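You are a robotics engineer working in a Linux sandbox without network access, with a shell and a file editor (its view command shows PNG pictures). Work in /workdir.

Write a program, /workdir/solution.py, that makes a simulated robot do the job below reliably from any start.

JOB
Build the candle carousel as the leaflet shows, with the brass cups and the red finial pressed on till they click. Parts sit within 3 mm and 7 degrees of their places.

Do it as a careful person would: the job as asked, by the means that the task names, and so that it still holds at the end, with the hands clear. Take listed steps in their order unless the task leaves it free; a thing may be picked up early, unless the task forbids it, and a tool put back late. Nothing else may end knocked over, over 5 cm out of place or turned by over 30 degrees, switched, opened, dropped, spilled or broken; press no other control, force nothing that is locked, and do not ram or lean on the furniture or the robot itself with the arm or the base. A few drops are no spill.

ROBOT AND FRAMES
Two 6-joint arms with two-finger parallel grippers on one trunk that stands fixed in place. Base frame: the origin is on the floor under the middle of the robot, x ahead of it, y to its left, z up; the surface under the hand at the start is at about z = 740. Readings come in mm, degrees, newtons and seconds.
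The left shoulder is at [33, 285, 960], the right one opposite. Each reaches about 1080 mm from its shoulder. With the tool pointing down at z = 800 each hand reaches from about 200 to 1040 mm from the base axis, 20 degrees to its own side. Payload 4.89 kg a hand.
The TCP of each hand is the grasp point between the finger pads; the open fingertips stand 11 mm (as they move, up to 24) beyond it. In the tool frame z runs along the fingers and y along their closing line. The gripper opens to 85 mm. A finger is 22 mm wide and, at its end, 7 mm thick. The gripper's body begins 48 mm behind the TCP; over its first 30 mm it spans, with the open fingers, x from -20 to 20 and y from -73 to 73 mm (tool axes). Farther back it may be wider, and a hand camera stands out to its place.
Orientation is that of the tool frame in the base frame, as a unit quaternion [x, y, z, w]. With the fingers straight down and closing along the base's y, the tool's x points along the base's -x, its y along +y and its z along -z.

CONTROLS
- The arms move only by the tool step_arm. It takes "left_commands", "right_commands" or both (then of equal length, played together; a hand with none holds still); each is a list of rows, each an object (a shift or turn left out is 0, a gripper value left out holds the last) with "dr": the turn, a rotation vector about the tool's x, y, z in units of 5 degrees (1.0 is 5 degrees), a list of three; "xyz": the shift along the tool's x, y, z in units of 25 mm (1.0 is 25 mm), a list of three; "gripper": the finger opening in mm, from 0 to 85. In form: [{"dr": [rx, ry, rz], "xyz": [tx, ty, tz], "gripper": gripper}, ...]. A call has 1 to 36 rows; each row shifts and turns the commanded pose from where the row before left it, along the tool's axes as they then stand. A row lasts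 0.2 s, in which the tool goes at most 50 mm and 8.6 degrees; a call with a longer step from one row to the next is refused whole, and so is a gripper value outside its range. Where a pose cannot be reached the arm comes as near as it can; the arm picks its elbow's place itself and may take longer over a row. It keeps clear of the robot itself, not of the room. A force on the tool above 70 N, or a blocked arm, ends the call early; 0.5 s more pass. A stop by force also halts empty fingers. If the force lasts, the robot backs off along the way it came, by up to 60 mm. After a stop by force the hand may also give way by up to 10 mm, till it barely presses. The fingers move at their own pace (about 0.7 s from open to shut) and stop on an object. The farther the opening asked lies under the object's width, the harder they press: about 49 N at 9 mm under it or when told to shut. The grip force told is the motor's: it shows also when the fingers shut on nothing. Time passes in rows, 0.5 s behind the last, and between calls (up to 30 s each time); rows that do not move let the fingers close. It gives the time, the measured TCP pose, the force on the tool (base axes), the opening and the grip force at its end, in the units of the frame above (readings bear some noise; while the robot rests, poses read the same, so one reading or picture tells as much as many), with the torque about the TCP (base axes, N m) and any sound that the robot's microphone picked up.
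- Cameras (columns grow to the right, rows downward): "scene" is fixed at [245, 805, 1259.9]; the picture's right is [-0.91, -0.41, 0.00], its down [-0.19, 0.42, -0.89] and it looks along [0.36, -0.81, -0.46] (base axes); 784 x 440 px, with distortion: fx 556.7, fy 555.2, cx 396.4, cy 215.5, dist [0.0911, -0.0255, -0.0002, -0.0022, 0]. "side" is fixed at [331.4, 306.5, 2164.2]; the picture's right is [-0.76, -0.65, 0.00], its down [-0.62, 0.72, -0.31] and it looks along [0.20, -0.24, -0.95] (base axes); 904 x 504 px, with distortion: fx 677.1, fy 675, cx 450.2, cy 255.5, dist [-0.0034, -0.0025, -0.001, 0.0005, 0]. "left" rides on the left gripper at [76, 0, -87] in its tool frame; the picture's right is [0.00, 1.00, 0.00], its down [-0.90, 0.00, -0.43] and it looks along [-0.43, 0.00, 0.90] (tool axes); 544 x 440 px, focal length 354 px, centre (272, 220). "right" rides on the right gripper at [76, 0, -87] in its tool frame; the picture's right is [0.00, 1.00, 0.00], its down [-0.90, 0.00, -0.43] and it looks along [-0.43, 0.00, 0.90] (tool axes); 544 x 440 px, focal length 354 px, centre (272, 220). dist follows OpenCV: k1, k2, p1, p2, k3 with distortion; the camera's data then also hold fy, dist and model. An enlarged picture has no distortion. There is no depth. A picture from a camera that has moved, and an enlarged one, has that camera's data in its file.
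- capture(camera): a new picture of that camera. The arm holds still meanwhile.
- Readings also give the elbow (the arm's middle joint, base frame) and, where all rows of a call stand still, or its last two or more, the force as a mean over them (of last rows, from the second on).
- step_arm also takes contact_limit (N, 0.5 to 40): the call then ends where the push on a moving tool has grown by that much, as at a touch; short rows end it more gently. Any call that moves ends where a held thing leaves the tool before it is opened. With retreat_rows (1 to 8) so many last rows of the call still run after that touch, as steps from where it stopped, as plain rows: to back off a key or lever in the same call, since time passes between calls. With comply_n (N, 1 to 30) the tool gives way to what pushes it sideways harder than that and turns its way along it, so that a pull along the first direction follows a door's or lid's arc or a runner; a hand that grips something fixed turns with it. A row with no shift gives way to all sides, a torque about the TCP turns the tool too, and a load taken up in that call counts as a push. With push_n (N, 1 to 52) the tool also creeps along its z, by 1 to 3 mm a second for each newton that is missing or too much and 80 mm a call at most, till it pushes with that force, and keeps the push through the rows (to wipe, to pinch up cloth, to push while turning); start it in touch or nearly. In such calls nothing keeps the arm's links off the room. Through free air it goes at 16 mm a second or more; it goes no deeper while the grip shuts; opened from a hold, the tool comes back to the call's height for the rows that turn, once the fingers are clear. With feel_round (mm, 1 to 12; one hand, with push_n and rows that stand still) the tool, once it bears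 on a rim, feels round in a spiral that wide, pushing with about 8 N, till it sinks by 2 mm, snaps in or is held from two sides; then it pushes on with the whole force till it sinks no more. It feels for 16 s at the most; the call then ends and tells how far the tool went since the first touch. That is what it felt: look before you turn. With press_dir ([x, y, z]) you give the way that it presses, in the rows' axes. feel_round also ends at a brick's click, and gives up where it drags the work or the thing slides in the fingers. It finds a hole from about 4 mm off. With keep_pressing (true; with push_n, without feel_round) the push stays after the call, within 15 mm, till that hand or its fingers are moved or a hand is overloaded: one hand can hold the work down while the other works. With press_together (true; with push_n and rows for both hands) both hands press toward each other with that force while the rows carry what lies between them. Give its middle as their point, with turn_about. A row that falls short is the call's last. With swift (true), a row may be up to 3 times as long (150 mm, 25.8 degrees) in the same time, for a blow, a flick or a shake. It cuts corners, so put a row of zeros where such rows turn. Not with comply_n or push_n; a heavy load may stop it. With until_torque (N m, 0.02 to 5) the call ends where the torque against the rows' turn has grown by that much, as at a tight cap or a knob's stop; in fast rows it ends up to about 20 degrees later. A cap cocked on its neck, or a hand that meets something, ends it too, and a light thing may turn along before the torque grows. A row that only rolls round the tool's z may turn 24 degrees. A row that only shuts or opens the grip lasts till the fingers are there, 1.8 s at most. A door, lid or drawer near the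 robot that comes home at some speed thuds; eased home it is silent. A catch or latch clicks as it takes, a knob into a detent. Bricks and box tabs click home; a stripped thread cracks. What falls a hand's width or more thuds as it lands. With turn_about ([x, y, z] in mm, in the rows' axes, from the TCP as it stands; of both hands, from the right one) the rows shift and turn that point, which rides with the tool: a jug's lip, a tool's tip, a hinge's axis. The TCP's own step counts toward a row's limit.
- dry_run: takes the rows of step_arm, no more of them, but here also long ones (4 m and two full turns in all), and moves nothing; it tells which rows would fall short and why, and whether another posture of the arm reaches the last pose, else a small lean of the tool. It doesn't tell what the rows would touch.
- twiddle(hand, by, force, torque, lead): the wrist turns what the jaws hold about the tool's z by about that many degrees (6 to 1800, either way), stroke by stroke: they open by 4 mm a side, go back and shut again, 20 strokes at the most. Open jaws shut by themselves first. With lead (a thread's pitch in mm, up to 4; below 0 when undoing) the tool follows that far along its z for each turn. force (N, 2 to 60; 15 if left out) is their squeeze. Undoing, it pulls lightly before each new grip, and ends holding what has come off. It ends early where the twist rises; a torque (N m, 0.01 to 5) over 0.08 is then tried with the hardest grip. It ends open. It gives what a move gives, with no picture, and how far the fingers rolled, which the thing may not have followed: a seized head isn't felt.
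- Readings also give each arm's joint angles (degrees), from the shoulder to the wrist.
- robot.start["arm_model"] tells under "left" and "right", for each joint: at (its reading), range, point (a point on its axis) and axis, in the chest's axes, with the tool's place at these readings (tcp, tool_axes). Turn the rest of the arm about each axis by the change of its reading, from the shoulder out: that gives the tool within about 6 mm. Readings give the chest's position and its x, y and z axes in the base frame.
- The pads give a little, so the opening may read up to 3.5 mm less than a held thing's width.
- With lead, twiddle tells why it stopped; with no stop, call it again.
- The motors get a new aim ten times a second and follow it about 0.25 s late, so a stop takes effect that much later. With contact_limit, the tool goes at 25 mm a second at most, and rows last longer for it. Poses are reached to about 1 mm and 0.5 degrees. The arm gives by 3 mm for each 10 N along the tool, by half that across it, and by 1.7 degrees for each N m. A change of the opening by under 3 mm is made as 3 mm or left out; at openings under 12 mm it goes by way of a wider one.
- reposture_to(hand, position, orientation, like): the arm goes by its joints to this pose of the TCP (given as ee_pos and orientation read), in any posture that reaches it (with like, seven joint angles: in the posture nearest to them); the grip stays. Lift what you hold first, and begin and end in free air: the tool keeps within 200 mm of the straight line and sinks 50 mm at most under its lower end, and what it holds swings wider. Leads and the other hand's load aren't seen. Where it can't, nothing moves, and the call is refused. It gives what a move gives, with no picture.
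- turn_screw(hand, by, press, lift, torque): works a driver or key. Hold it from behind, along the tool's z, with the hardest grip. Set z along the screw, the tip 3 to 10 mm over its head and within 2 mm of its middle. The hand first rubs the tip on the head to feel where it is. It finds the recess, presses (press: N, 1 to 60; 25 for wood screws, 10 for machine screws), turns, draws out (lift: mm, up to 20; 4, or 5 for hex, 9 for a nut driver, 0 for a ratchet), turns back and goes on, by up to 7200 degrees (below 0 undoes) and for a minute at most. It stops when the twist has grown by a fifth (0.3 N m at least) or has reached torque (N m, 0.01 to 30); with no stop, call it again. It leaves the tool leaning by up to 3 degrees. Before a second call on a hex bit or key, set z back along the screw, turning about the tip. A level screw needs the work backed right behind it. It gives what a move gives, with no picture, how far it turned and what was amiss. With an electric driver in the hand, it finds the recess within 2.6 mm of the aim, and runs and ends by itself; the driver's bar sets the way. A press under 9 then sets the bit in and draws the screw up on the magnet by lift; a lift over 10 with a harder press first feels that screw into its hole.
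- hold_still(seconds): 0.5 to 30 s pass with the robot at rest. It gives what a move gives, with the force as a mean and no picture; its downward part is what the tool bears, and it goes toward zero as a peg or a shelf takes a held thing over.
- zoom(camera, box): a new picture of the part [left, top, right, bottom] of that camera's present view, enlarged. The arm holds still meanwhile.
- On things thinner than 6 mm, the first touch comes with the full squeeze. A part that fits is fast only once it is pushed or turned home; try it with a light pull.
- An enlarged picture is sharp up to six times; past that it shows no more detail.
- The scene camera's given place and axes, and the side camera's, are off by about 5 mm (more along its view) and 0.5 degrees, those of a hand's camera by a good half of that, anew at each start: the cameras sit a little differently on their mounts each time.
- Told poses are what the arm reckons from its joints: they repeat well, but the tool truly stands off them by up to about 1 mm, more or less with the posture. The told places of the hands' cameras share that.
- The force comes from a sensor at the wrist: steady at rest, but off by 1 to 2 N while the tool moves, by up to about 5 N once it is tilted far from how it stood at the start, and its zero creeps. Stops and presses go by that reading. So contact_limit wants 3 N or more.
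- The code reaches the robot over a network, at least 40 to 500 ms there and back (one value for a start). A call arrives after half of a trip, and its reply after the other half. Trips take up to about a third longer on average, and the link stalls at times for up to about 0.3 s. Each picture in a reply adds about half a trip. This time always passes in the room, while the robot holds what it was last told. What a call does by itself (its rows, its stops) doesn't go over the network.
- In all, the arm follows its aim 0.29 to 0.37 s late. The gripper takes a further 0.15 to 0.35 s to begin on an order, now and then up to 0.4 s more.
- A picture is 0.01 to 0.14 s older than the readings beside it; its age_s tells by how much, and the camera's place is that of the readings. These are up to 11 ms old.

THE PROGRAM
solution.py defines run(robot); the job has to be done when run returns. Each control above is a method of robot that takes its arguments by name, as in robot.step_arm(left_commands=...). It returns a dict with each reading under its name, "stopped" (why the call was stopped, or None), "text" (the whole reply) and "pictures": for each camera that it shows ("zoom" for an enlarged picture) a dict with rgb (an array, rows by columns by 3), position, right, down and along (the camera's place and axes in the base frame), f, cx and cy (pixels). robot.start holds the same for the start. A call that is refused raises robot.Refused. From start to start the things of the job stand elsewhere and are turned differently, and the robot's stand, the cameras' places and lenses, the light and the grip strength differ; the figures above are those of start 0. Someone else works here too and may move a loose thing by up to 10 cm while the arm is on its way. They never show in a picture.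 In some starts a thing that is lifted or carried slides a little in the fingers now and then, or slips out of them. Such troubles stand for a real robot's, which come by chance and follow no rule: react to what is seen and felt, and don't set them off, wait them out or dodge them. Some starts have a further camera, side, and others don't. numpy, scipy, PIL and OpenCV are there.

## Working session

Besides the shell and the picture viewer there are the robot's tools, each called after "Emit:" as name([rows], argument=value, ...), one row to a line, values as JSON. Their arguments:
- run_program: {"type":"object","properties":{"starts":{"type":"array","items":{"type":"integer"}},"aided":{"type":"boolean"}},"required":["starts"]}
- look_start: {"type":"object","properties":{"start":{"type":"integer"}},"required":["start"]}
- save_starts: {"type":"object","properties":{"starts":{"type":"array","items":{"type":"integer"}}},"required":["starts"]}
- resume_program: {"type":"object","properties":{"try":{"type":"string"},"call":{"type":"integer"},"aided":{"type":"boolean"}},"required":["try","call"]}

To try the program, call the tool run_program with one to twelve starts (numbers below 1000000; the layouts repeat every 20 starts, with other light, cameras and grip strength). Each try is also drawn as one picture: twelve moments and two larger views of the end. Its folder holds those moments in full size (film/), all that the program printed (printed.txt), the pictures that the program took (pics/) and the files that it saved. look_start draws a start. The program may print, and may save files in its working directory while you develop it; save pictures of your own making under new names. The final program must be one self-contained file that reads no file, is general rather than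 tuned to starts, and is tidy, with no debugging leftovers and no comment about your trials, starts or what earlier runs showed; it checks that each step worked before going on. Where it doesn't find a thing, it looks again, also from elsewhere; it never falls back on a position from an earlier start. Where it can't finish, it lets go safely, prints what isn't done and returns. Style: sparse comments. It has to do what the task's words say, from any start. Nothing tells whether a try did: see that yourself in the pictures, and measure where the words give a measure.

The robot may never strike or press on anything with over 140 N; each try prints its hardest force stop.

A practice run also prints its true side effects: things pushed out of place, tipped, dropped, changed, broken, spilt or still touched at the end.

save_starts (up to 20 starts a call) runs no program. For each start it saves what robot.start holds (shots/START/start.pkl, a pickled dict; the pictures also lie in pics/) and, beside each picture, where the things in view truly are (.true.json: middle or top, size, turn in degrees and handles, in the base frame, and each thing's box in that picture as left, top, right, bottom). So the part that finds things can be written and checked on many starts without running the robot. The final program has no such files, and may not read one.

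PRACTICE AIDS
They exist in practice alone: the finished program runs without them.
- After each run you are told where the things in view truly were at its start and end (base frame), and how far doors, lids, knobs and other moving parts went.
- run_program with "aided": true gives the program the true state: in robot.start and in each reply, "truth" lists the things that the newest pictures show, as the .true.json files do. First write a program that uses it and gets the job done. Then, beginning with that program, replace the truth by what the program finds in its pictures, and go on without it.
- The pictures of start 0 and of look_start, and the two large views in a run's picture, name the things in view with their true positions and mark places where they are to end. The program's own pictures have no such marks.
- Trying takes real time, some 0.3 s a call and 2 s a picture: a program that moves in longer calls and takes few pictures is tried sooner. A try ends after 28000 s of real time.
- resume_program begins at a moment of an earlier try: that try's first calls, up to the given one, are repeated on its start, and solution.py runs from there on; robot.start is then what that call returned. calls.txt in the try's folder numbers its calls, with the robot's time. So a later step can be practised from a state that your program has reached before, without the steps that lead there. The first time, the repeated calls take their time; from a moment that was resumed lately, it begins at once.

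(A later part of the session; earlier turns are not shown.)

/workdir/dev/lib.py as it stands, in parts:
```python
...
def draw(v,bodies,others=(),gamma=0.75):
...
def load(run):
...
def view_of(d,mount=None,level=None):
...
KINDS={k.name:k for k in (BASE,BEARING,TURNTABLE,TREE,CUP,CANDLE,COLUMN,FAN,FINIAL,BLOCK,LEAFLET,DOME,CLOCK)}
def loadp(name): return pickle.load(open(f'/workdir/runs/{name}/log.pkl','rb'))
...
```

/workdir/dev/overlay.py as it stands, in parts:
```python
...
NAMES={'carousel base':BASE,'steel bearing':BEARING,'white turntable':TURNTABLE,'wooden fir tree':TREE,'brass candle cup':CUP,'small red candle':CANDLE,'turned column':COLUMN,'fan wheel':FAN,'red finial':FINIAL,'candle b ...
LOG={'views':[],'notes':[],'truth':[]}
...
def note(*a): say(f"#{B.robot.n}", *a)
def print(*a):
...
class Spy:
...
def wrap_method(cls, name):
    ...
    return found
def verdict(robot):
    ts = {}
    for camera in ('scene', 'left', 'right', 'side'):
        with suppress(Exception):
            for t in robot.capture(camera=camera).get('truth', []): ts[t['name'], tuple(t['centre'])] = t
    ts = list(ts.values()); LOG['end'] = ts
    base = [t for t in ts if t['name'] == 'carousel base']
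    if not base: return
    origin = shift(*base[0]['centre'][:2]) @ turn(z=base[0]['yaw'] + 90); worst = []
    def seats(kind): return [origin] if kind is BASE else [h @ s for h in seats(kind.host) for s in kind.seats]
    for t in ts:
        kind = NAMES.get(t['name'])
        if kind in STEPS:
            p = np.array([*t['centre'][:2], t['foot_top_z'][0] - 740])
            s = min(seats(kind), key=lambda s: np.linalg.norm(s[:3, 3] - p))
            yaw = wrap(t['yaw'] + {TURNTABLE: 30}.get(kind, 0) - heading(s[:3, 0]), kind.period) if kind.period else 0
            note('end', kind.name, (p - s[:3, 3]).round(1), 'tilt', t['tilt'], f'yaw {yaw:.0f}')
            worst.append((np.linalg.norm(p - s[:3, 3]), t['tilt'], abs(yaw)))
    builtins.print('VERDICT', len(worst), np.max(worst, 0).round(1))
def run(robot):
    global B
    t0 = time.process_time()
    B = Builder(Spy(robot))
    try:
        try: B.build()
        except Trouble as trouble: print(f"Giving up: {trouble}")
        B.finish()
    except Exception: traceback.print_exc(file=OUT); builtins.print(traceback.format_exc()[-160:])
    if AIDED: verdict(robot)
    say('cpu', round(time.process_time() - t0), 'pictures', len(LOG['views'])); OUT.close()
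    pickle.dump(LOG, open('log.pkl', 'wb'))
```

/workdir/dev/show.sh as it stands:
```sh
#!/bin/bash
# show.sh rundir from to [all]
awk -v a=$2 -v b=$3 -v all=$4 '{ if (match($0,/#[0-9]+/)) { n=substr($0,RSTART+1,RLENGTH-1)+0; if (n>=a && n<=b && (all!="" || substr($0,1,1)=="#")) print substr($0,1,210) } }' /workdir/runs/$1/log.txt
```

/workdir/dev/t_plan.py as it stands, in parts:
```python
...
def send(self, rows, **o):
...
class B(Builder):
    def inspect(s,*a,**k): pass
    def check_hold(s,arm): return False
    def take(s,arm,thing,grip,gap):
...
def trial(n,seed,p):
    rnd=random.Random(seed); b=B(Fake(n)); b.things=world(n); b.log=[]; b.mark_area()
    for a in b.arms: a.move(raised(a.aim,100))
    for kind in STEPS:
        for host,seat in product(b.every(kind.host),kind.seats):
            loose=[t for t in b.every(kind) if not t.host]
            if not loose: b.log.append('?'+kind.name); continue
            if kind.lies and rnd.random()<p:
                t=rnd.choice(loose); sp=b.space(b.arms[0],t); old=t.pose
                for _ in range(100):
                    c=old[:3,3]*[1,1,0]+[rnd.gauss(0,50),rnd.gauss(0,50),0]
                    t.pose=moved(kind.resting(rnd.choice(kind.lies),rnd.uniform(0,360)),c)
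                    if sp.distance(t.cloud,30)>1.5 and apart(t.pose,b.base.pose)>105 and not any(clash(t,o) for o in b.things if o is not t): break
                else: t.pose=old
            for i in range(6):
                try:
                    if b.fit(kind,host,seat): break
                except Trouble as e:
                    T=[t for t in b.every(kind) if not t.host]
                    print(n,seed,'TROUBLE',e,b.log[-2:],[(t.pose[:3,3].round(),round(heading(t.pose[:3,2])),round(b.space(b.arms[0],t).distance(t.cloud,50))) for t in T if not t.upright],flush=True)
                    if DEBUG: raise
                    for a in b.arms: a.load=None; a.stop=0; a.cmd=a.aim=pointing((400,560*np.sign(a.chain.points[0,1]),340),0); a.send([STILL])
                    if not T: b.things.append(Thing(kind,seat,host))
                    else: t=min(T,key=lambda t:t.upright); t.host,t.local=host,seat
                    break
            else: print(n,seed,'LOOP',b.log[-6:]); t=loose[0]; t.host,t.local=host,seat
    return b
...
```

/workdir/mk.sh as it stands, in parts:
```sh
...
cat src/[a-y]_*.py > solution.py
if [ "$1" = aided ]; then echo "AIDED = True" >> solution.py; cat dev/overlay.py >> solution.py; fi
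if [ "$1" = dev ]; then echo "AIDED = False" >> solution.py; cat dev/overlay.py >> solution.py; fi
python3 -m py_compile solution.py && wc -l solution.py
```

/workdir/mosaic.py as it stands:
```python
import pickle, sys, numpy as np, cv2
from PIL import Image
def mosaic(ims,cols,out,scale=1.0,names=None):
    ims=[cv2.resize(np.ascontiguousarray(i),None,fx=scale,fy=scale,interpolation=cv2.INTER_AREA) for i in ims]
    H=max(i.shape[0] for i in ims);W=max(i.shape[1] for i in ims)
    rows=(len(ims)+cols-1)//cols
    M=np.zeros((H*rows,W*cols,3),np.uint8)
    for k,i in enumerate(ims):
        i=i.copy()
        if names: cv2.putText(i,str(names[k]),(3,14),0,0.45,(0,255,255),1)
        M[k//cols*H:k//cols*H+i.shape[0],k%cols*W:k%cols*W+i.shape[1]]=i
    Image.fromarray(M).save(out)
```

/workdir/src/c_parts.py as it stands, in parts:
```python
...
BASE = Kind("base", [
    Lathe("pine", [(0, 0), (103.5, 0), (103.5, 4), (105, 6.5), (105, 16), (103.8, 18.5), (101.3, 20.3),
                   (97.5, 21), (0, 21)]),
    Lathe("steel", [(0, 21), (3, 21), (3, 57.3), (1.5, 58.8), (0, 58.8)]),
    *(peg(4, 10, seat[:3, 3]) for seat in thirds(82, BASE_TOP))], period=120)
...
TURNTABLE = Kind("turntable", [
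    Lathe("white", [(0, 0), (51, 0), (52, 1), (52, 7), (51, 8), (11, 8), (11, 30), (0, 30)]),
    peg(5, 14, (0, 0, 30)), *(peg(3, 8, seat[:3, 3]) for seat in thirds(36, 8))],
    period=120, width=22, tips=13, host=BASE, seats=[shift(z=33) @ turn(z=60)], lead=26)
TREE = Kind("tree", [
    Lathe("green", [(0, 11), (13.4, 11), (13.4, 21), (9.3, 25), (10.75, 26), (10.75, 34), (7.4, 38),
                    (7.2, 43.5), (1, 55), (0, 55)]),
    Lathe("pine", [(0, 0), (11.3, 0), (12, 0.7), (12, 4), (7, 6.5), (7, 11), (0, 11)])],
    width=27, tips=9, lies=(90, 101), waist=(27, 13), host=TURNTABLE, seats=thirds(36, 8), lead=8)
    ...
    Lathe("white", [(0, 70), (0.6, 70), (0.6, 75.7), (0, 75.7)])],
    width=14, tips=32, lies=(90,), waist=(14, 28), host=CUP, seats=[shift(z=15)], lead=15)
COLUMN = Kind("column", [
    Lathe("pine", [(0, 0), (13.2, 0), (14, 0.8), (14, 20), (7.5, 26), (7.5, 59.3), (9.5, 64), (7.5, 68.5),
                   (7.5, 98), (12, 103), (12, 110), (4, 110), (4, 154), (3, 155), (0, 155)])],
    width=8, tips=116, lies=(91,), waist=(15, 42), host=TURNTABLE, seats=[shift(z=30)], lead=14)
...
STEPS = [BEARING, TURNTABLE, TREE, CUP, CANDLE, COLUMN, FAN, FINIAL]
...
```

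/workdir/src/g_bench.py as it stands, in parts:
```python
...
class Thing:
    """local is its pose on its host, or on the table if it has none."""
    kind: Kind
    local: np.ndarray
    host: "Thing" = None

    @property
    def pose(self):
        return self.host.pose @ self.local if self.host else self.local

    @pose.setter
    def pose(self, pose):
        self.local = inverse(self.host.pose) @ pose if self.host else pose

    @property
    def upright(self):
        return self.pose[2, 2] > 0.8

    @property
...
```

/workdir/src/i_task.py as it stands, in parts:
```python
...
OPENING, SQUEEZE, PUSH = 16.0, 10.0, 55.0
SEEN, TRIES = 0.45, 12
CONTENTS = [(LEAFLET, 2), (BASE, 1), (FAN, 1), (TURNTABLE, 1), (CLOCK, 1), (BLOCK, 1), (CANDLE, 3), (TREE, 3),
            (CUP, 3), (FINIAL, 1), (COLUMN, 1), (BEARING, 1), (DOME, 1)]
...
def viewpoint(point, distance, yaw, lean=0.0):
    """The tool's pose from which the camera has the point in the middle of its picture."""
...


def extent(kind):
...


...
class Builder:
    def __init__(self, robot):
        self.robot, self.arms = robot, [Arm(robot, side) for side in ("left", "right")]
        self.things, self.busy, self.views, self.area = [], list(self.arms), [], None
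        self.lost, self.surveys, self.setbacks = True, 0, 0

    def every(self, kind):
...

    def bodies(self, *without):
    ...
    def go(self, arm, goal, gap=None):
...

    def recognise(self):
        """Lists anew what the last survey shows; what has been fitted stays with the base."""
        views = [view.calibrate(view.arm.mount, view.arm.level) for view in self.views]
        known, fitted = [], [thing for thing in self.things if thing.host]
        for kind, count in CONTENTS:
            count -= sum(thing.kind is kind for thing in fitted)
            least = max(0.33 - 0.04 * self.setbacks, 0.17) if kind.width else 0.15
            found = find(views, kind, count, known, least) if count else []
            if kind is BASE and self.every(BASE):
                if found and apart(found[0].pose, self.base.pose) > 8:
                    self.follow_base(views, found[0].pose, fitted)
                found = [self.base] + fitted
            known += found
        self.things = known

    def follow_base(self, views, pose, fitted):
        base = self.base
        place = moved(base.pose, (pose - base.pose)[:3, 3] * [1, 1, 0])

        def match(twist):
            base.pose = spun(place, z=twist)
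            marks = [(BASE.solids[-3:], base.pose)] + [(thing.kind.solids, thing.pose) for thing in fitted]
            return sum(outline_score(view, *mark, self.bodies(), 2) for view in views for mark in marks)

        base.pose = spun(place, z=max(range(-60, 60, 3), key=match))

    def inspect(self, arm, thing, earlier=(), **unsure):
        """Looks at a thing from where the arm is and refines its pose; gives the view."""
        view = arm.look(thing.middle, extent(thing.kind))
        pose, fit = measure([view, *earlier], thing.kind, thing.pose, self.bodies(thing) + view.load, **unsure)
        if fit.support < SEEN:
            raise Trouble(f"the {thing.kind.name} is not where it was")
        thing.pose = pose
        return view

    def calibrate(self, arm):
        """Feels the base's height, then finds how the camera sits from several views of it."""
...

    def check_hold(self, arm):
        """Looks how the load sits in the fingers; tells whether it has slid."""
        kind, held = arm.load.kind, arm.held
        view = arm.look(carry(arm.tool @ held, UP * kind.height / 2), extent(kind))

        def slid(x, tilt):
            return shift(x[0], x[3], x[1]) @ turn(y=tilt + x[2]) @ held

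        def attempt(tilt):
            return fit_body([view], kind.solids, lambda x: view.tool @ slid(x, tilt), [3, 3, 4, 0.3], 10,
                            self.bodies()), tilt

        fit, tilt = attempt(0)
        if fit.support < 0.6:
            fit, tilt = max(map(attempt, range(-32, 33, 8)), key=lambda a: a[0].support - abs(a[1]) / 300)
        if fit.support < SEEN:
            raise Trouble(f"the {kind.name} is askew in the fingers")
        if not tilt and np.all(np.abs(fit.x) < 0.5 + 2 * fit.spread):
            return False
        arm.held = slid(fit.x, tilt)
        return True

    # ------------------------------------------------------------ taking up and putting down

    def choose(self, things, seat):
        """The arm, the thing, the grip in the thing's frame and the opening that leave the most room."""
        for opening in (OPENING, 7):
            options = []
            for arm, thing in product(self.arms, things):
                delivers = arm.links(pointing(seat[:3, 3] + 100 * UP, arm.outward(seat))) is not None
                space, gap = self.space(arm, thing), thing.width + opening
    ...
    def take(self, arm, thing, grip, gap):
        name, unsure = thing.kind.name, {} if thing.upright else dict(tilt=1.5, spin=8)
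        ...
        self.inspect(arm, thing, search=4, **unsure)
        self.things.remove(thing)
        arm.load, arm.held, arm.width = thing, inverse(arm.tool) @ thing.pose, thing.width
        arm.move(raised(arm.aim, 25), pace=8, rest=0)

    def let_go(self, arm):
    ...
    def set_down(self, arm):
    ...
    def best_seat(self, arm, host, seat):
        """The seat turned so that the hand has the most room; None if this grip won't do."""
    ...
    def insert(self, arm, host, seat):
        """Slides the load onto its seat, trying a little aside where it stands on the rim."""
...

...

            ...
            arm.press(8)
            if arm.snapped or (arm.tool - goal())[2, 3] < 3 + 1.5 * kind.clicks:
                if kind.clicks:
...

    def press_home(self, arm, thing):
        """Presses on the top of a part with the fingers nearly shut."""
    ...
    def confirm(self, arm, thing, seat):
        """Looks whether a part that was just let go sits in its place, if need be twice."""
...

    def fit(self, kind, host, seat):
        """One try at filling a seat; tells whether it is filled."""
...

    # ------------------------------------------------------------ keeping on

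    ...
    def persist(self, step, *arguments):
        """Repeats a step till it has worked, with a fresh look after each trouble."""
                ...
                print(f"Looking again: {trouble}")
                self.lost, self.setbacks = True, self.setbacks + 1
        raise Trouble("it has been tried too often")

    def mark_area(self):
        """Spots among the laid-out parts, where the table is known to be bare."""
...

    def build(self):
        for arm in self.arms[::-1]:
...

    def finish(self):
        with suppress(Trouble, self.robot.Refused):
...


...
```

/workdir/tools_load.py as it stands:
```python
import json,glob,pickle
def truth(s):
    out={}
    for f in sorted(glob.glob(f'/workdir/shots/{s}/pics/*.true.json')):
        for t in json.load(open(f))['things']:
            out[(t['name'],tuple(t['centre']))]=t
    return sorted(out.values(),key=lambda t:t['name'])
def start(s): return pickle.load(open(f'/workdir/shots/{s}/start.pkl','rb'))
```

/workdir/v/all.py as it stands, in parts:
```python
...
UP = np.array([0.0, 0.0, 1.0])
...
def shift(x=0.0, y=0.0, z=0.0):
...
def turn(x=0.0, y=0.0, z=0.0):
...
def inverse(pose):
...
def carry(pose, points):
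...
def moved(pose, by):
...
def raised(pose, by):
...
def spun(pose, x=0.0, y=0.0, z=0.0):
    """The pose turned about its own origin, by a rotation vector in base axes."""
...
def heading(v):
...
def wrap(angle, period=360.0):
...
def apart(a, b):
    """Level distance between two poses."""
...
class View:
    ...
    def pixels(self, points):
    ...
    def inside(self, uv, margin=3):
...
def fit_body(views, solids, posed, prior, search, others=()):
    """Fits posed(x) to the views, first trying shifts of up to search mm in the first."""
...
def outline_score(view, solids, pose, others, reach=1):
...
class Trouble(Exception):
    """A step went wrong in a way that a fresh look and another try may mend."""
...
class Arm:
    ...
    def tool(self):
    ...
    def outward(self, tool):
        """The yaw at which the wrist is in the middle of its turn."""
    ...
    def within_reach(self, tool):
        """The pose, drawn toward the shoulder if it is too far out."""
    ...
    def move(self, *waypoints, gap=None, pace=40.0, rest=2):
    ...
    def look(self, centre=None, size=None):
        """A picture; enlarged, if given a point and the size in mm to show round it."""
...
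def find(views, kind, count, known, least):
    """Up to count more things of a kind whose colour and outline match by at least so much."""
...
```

```bash
cd /workdir; for r in 009 010; do grep -h " hold " runs/${r}_*/log.txt | python3 -c "
import sys,re,numpy as np,collections
D=collections.defaultdict(list)
for l in sys.stdin:
    m=re.search(r'hold (.*?)( SLID)? x=\[(.*?)\].* s=([\d.]+)',l)
    D[m[1]].append([float(m[4])]+[float(v) for v in m[3].split()])
for k,v in D.items():
    v=np.array(v); print('$r',k,len(v),'min s',v[:,0].min(),'mean',v[:,1:].mean(0).round(1),'sd',v[:,1:].std(0).round(1))
"; done; grep -h "hold candle" runs/010*/log.txt | awk 'NR%2' | cut -c1-150
```

```text
009 bearing 8 min s 0.77 mean [ 0.1 -0.3  0.1 -0.2] sd [0.1 0.1 0.2 0.3]
009 turntable 8 min s 0.83 mean [ 0.1 -0.   0.   0.2] sd [0.1 0.1 0.1 0.3]
009 tree 24 min s 0.76 mean [-0.1  0.1  0.1  0. ] sd [0.3 0.2 0.1 0.2]
009 brass cup 18 min s 0.72 mean [-0.1  0.3 -0.2 -0. ] sd [0.2 0.2 0.3 0.1]
009 candle 19 min s 0.71 mean [ 0.1  0.4  0.4 -0. ] sd [1.3 0.8 1.  0.2]
009 column 5 min s 0.77 mean [-0.3  0.2  0.1  0.1] sd [0.2 0.2 0.1 0.2]
009 fan wheel 4 min s 0.75 mean [ 0.2 -0.2  0.1 -0. ] sd [0.1 0.1 0.2 0.1]
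010 bearing 9 min s 0.79 mean [ 0.  -0.2  0.1 -0. ] sd [0.3 0.2 0.1 0.1]
010 turntable 18 min s 0.81 mean [-0.   0.   0.1  0. ] sd [0.2 0.2 0.1 0.2]
010 tree 24 min s 0.75 mean [-0.1  0.1  0.1 -0. ] sd [0.3 0.2 0.1 0.2]
010 brass cup 24 min s 0.72 mean [-0.3  0.4 -0.3 -0. ] sd [0.3 0.3 0.3 0.2]
010 candle 25 min s 0.65 mean [-0.   0.3  0.3 -0. ] sd [1.  0.9 0.8 0.2]
010 column 9 min s 0.75 mean [-0.1  0.   0.1 -0.1] sd [0.2 0.3 0.1 0.3]
010 fan wheel 8 min s 0.75 mean [ 0.2 -0.1  0.2  0.1] sd [0.1 0.1 0.  0.1]
010 finial 9 min s 0.83 mean [-0.4  0.6  0.3  0.1] sd [0.5 0.7 0.4 0.2]
#486 hold candle x=[ 0.6 -0.6 -0.3 -0.1] sd=[1.1 1.1 0.6 0.1] s=0.87/1 held=[ 0.3  0.1 55. ] 0 | true-est [ 0.3 -0.2  1.9] tilt 0
#509 hold candle x=[ 1.8 -1.2 -0.7  0. ] sd=[1.  1.1 0.6 0.1] s=0.85/1 held=[-0.8 -0.1 55.5] 0 | true-est [-0.5 -0.1  2.1] tilt 0
#531 hold candle x=[-2.1  2.5  1.8  0.1] sd=[1.1 1.1 0.7 0.1] s=0.78/1 held=[-0.9 -0.7 54.9] 0 | true-est [-1.  -0.2  2.6] tilt 0
#270 hold candle x=[-0.  -0.   0.1 -0.3] sd=[1.1 1.2 0.7 0.1] s=0.89/1 held=[ 0.3  0.5 55. ] 0 | true-est [-0.5 -1.3  0.2] tilt 0
#292 hold candle x=[ 0.2 -0.2  0.4 -0.2] sd=[1.2 1.2 0.7 0.1] s=0.81/1 held=[-0.7  0.4 55.7] 0 | true-est [-0.6 -1.1  0.4] tilt 0
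#314 hold candle x=[ 0.3 -0.4  0.1  0.1] sd=[1.1 1.1 0.6 0.1] s=0.86/1 held=[-0.7 -0.1 55.1] 0 | true-est [-0.8 -0.   0.7] tilt 0
#272 hold candle x=[-0.1  0.4 -0.2 -0. ] sd=[1.  1.1 0.6 0.1] s=0.88/1 held=[-0.6 -0.  55.1] 0 | true-est [ 0.1  1.2 -0.7] tilt 0
#295 hold candle x=[ 0.9  1.1 -0.6  0. ] sd=[1.  1.2 0.5 0.1] s=0.76/1 held=[-0.  -0.1 54.8] 0 | true-est [ 0.4  1.5 -3. ] tilt 0
#307 hold candle SLID x=[ 1.1  1.3  1.9 -0.2] sd=[1.  1.2 0.6 0.1] s=0.74/1 held=[ 2.9 -0.3 56. ] 2 | true-est [ 2.5  1.9 -1.8] tilt 0
#335 hold candle x=[ 0.2 -0.2 -0.3  0.3] sd=[1.  1.1 0.5 0.1] s=0.76/1 held=[ 0.3 -0.4 54.9] 0 | true-est [ 0.1  1.5 -0.5] tilt 0
#279 hold candle x=[-0.8  0.7  0.5 -0.2] sd=[1.1 1.2 0.6 0.1] s=0.84/1 held=[ 0.2  0.3 55.4] 0 | true-est [-0.  -0.6 -0.9] tilt 0
#301 hold candle x=[-0.3  0.4  0.4  0.1] sd=[1.  1.1 0.5 0.1] s=0.84/1 held=[ 0.3 -0.2 55.9] 0 | true-est [-0.7 -0.2 -0.6] tilt 0
#323 hold candle x=[-1.3  1.   0.8 -0.1] sd=[1.  1.1 0.6 0.1] s=0.85/1 held=[ 0.   0.2 55.4] 0 | true-est [ 0.2 -0.1  0.1] tilt 0
```

```bash
cd /workdir; dev/show.sh 010_start103 286 316 | cut -c1-170;  dev/show.sh 010_start103 296 312 all | grep "^ " | cut -c1-130; cd dev; cat > t1.py <<'EOF'
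exec(open('lib.py').read())
L=loadp('010_start103')
ims=[]
for d in L['views']:
    if d['n'] in (272,295,297,307):
        v=view_of(d); B=[(KINDS[d['load'][0]].solids,v.tool@d['load'][1])]
        ims.append(draw(v,B,B,0.6)[:,140:400])
mosaic(ims,4,'/workdir/v/a.png',1.2)
EOF
python3 t1.py
```

```text
#286 inspect candle at [ 513.3 -247.1    6.7] x=[-0.1 -0.8  1.6  0.   0.   0. ] s=0.91 n=290 | true-est [ 0.7  1.1 -0.7] tilt 0
#290 inspect candle at [ 513.  -246.9    6.8] x=[-0.3  0.2  0.  -0.   0.   0. ] s=0.71 n=107 | true-est [ 1.   0.9 -0.8] tilt 0
#293 inspect base at [595.3  19.6  -1.2] x=[ 0.5 -0.1  0.  -0.  -0.  -0. ] s=0.95 n=110 | true-est [-0.2  0.3  0.8] tilt 0
#294 inspect brass cup at [553.4  90.3  19.8] x=[-0.9 -0.4  0.1  0.  -0.  -0. ] s=0.90 n=460 | true-est [-0.4  0.7  1.2] tilt 0
#295 hold candle x=[ 0.9  1.1 -0.6  0. ] sd=[1.  1.2 0.5 0.1] s=0.76/1 held=[-0.  -0.1 54.8] 0 | true-est [ 0.4  1.5 -3. ] tilt 0
#297 hold candle x=[ 0.9  1.  -0.6  0. ] sd=[1.  1.2 0.5 0.1] s=0.78/1 held=[-0.  -0.1 54.8] 0 | true-est [ 0.6  1.  -2.8] tilt 0
#304 press 8 off [-0.1 -0.3 17.3] -> [-0.1 -0.2  4.2] 
#307 hold candle SLID x=[ 1.1  1.3  1.9 -0.2] sd=[1.  1.2 0.6 0.1] s=0.74/1 held=[ 2.9 -0.3 56. ] 2 | true-est [ 2.5  1.9 -1.8] tilt 0
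  #296 t=693.6 r 11r  [553.8, 90.7, 853.3] F [-0.43, -0.73, -0.59] g 13.7 37.7  
  #298 t=695.8 r 18r {'contact_limit': 4} [553.5, 90.5, 847.5] F [-1.9, -1.1, 0.3] g 13.7 37.5 stopped in row 7 (right hand): TOUC
  #299 t=697.3 r 4r  [553.6, 90.4, 843.9] F [-1.6, -0.95, 0.85] g 13.7 37.5  
  #300 t=698.8 r 4r  [553.4, 90.4, 841.1] F [-0.98, -0.42, -0.13] g 13.7 37.6  
  #301 t=700.3 r 4r  [553.4, 90.4, 836.7] F [-0.73, -0.17, -0.38] g 13.7 37.4  
  #302 t=701.9 r 4r  [553.5, 90.5, 834.3] F [-1.47, -0.45, 2.77] g 13.7 38.2  
  #303 t=703.4 r 4r  [553.5, 90.6, 834.3] F [-2.73, -1.24, 8.35] g 13.7 37.5  
  #304 t=704.3 r 1r  [553.5, 90.6, 834.4] F [-0.7, -0.1, -0.1] g 13.7 38.1  
  #305 t=706.4 r 7r  [553.6, 90.5, 852.9] F [-0.3, -0.5, -1.5] g 13.7 37.7  
  #306 t=709.2 r 10r  [552.3, 89.5, 853.4] F [-0.98, -0.35, -0.52] g 13.7 37.0  
  #308 t=711.0 r 4r  [552.7, 90.1, 854.3] F [-0.92, -0.63, -0.83] g 13.7 38.0  
  #309 t=712.9 r 18r {'contact_limit': 4} [553.2, 90.5, 848.2] F [-0.7, 0.0, 0.1] g 13.7 37.5 stopped in row 7 (right hand): TOUCH
  #310 t=714.4 r 4r  [553.0, 90.3, 847.7] F [-2.24, -1.86, 7.62] g 13.7 37.9  
  #311 t=715.9 r 4r  [552.4, 90.0, 847.0] F [-3.51, -2.62, 6.39] g 13.7 37.7  
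  #312 t=717.5 r 4r  [552.3, 89.9, 842.9] F [-1.31, -0.93, -0.53] g 13.7 37.4  
```

View /workdir/v/a.png

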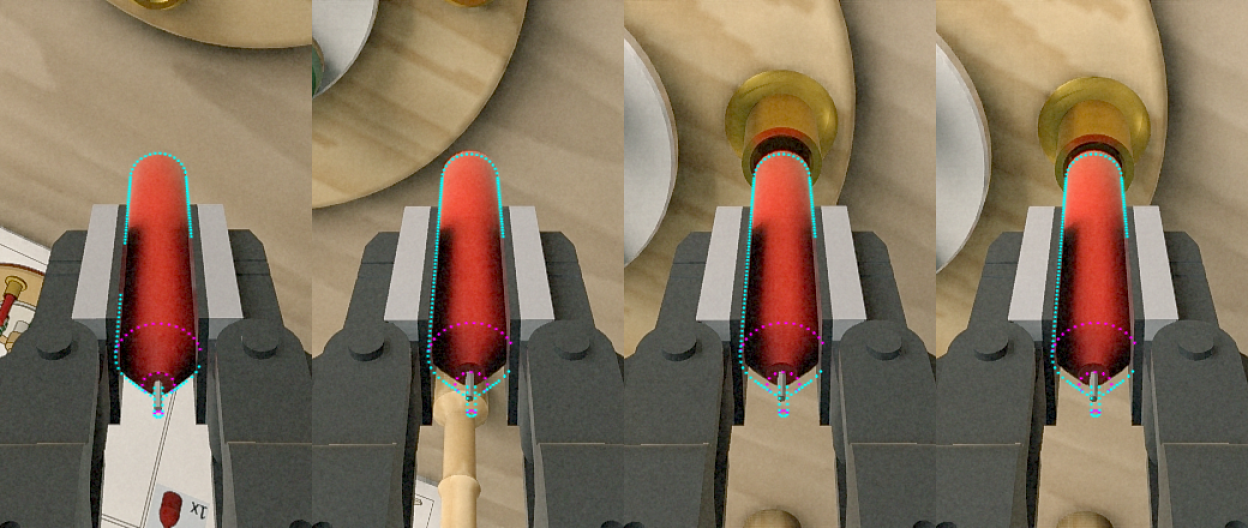

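```bash
cd /workdir; python3 - <<'EOF'
p='/workdir/src/c_parts.py'; s=open(p).read()
s=s.replace("width=14, tips=32,","width=14, tips=40,")
open(p,'w').write(s)

p='/workdir/src/g_bench.py'; s=open(p).read()
s=s.replace('''    host: "Thing" = None

''','''    host: "Thing" = None
    seat: int = None

    def rides_on(self, other):
        return self.host is other or bool(self.host) and self.host.rides_on(other)

''')
open(p,'w').write(s)

p='/workdir/src/i_task.py'; s=open(p).read()
a=s.index('    def recognise'); b=s.index('    def inspect')
s=s[:a]+'''    def recognise(self):
        """Lists anew what the last survey shows; what has been fitted stays with the base."""
        views = [view.calibrate(view.arm.mount, view.arm.level) for view in self.views]
        known, fitted = [], [thing for thing in self.things if thing.host]
        for kind, count in CONTENTS:
            count -= sum(thing.kind is kind for thing in fitted)
            least = max(0.33 - 0.04 * self.setbacks, 0.17) if kind.width else 0.15
            found = find(views, kind, count, known, least) if count else []
            if kind is BASE and self.every(BASE):
                base = self.base
                if found and apart(found[0].pose, base.pose) > 8:
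                    base.pose = moved(base.pose, (found[0].pose - base.pose)[:3, 3] * [1, 1, 0])
                    self.orient(views, base)
                for turntable in (thing for thing in fitted if thing.kind is TURNTABLE):
                    self.orient(views, turntable)
                found = [base] + fitted
            known += found
        self.things = known

    def orient(self, views, disc):
        """Finds the turn of the base or the turntable by its pegs and what stands on them."""
        start = disc.pose
        riders = [thing for thing in self.things if thing.rides_on(disc) and apart(thing.pose, start) > 20]
        views = [view for view in views if view.inside(view.pixels(disc.middle), 30)]

        def match(twist):
            disc.pose = spun(start, z=twist)
            marks = [(disc.kind.solids[-3:], disc.pose)] + [(thing.kind.solids, thing.pose) for thing in riders]
            score = sum(outline_score(view, *mark, [], 2) for view in views for mark in marks)
            return score * (1 + 0.15 * (twist == 0) - abs(twist) / 3000)

        disc.pose = spun(start, z=max(range(-180, 180, 4), key=match))

'''+s[b:]
a=s.index('    def check_hold'); b=s.index('    # ------------------------------------------------------------ taking up')
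s=s[:a]+'''    def check_hold(self, arm):
        """Looks how the load sits in the fingers; a slide straight down is the likeliest change."""
        kind, held = arm.load.kind, arm.held
        view = arm.look(carry(arm.tool @ held, UP * kind.height / 2), extent(kind))

        def attempt(prior, tilt=0):
            def slid(x):
                return shift(x[0], x[3], x[1]) @ turn(y=tilt + x[2]) @ held

            fit = fit_body([view], kind.solids, lambda x: view.tool @ slid(x), prior, 10, self.bodies())
            return fit.support - 0.06 * (prior[0] > 1) - abs(tilt) / 300, slid(fit.x)

        attempts = [attempt([0.2, 5, 0.2, 0.3]), attempt([3, 4, 4, 0.3])]
        if max(support for support, _ in attempts) < 0.6:
            attempts += [attempt([3, 4, 4, 0.3], tilt) for tilt in range(-32, 33, 8) if tilt]
        support, held = max(attempts, key=lambda attempt: attempt[0])
        if support < SEEN:
            raise Trouble(f"the {kind.name} is askew in the fingers")
        change, arm.held = np.linalg.norm(carry(held, kind.cloud) - carry(arm.held, kind.cloud), axis=1), held
        return change.max() > 1.2

'''+s[b:]
s=s.replace('''        self.things.remove(thing)
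        arm.load, arm.held, arm.width = thing, inverse(arm.tool) @ thing.pose, thing.width
        arm.move(raised(arm.aim, 25), pace=8, rest=0)
''','''        self.things.remove(thing)
        thing.local, thing.host = thing.pose, None
        arm.load, arm.held, arm.width = thing, inverse(arm.tool) @ thing.pose, thing.width
''')
s=s.replace("< 3 + 1.5 * kind.clicks:","< min(kind.lead - 4, 6):")
a=s.index('    def fit(self'); b=s.index('    # ------------------------------------------------------------ keeping on')
s=s[:a]+'''    def fill(self, kind, host, index):
        """One try at filling a seat; tells whether it is filled."""
        loose, seat = [thing for thing in self.every(kind) if not thing.host], kind.seats[index]
        if not loose:
            raise Trouble(f"no loose {kind.name} is in sight")
        in_the_way = [thing for thing in loose if apart(thing.pose, self.base.pose) < BASE.radius + 10]
        arm, thing, grip, gap = self.choose(in_the_way or loose, host.pose @ seat)
        self.take(arm, thing, grip, gap)
        arm.move(raised(arm.aim, 25), pace=8, rest=0)
        turned = self.best_seat(arm, host, seat)
        if turned is None:
            self.set_down(arm)
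            return False
        self.insert(arm, host, turned)
        if not arm.snapped:
            self.confirm(arm, thing, host.pose @ seat)
            if kind.clicks:
                self.press_home(arm, thing)
        thing.local, thing.host, thing.seat = seat, host, index
        return True

    def align(self, turntable):
        """Turns the turntable by a tree till the trees stand midway between the candles."""
        arm = self.busy[0]
        self.go(arm, arm.within_reach(viewpoint(turntable.middle, 280, arm.outward(turntable.pose))))
        self.inspect(arm, self.base, search=10, height=0.2)
        self.inspect(arm, turntable, search=4, height=0.2)
        twist = -wrap(heading((inverse(TURNTABLE.seats[0]) @ turntable.local)[:3, 0]), 120)
        if abs(twist) < 1.5 + self.setbacks:
            return True
        arm, tree, grip, gap = self.choose(self.every(TREE), turntable.pose)
        self.take(arm, tree, grip, gap)
        steps = np.linspace(0, np.clip(twist, -25, 25), 8)
        arm.move(*(turntable.pose @ turn(z=step) @ inverse(turntable.pose) @ arm.aim for step in steps))
        turntable.pose = spun(turntable.pose, z=steps[-1])
        self.let_go(arm)
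        tree.local, tree.host = TREE.seats[tree.seat], turntable
        return False

'''+s[b:]
a=s.index('    def build'); b=s.index('    def finish')
s=s[:a]+'''    def vacancy(self):
        """The kind, host and seat that come next in the leaflet, or None."""
        for kind in STEPS:
            for host, index in product(self.every(kind.host), range(len(kind.seats))):
                if not any(thing.host is host and thing.seat == index for thing in self.every(kind)):
                    return kind, host, index
        return None

    def next_step(self):
        kind, host, index = self.vacancy()
        if kind is COLUMN and not self.aligned:
            self.aligned = self.align(host)
            return self.aligned
        return self.fill(kind, host, index)

    def build(self):
        for arm in self.arms[::-1]:
            self.persist(self.calibrate, arm)
        self.recognise()
        self.mark_area()
        while self.vacancy():
            self.persist(self.next_step)

'''+s[b:]
s=s.replace("self.lost, self.surveys, self.setbacks = True, 0, 0","self.lost, self.aligned, self.surveys, self.setbacks = True, False, 0, 0")
s=s.replace("self.lost, self.setbacks = True, self.setbacks + 1","self.lost, self.aligned, self.setbacks = True, False, self.setbacks + 1")
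open(p,'w').write(s)

p='/workdir/dev/overlay.py'; s=open(p).read()
s=s.replace('''def verdict(robot):''','''@wrap_method(Builder, 'orient')
def _(old, self, views, disc):
    before = disc.pose; old(self, views, disc); note('orient', disc.kind.name, f"{wrap(heading(disc.pose[:3,0]) - heading(before[:3,0])):.0f}")
@wrap_method(Builder, 'align')
def _(old, self, disc):
    r = old(self, disc); note('align', r, f"{wrap(heading(disc.local[:3,0]) - 60, 120):.1f}"); return r
@wrap_method(Builder, 'take')
def _(old, self, arm, *a):
    old(self, arm, *a); arm.fuse = None
    if DROP and RNG.random() < DROP and not (self.vacancy()[0] is COLUMN and not self.aligned) and self.setbacks < 3: arm.fuse = int(RNG.integers(8, 34))
@wrap_method(Arm, 'follow')
def _(old, self, poses, gap=None, **options):
    if self.load and getattr(self, 'fuse', None) is not None and not options:
        if self.fuse + 2 < len(poses):
            k, self.fuse = self.fuse, None
            rows = self.rows(poses[:k + 3]); rows[max(k - 1, 0)]['gripper'] = self.width + 8
            self.send(rows[:36]); self.aim = poses[:k + 3][:36][-1] if not self.reply['stopped'] else self.tool
            self.grip(self.width - SQUEEZE)
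            return f"TESTDROP {self.load.kind.name} from {(poses[k] @ self.held)[:3,3].round()}"
        self.fuse = max(self.fuse - len(poses), 0) if self.fuse > len(poses) - 3 and len(poses) < 12 else None
    return old(self, poses, gap, **options)
@wrap_method(Builder, 'survey')
def _(old, self):
    n = len(LOG['truth']); old(self)
    ts = {(t['name'], tuple(np.round(np.array(t['centre']) / 6))): t for _, tt in LOG['truth'][n:] for t in tt}
    odd = [f"{t['name']} {np.array(t['centre']) - [0, 0, 740]} tilt {t['tilt']} yaw {t['yaw']}" for t in ts.values() if NAMES.get(t['name']) in STEPS and t['tilt'] > 3]
    note('fallen:', *odd)
def verdict(robot):''')
s=s.replace("    global B\n","    global B, RNG\n    RNG = np.random.default_rng(int(robot.start['pictures']['left']['rgb'].sum()))\n")
open(p,'w').write(s)
s=open('/workdir/mk.sh').read().replace('echo "AIDED = True"','echo "AIDED = True; DROP = ${2:-0}"').replace('echo "AIDED = False"','echo "AIDED = False; DROP = ${2:-0}"')
open('/workdir/mk.sh','w').write(s)
p='/workdir/dev/t_plan.py'; s=open(p).read()
s=s.replace("for host,seat in product(b.every(kind.host),kind.seats):","for host,(ix,seat) in product(b.every(kind.host),enumerate(kind.seats)):").replace("b.fit(kind,host,seat)","b.fill(kind,host,ix)")
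open(p,'w').write(s)
EOF
./mk.sh aided 0.5; cd dev; python3 t_plan.py "[3]" 0.3 0
```

```text
1703 solution.py
3 57s 21 bearR32 brasL45 brasL45 candR32 finiL30
```

```bash
cd /workdir && cat mk.sh && wc -l src/*.py dev/overlay.py && ls runs
```

```text
#!/bin/bash
# mk.sh aided|dev|final
cd /workdir
cat src/[a-y]_*.py > solution.py
if [ "$1" = aided ]; then echo "AIDED = True; DROP = ${2:-0}" >> solution.py; cat dev/overlay.py >> solution.py; fi
if [ "$1" = dev ]; then echo "AIDED = False; DROP = ${2:-0}" >> solution.py; cat dev/overlay.py >> solution.py; fi
python3 -m py_compile solution.py && wc -l solution.py
   75 src/a_head.py
  135 src/b_shapes.py
  138 src/c_parts.py
  208 src/d_vision.py
   87 src/e_measure.py
  215 src/f_arm.py
   84 src/g_bench.py
  133 src/h_find.py
  471 src/i_task.py
  156 dev/overlay.py
 1702 total
002_start0
003_start0
004_start0
005_start19
006_start0
007_start0
008_start0
009_start101
009_start102
009_start103
009_start104
010_start101
010_start102
010_start103
010_start104
```

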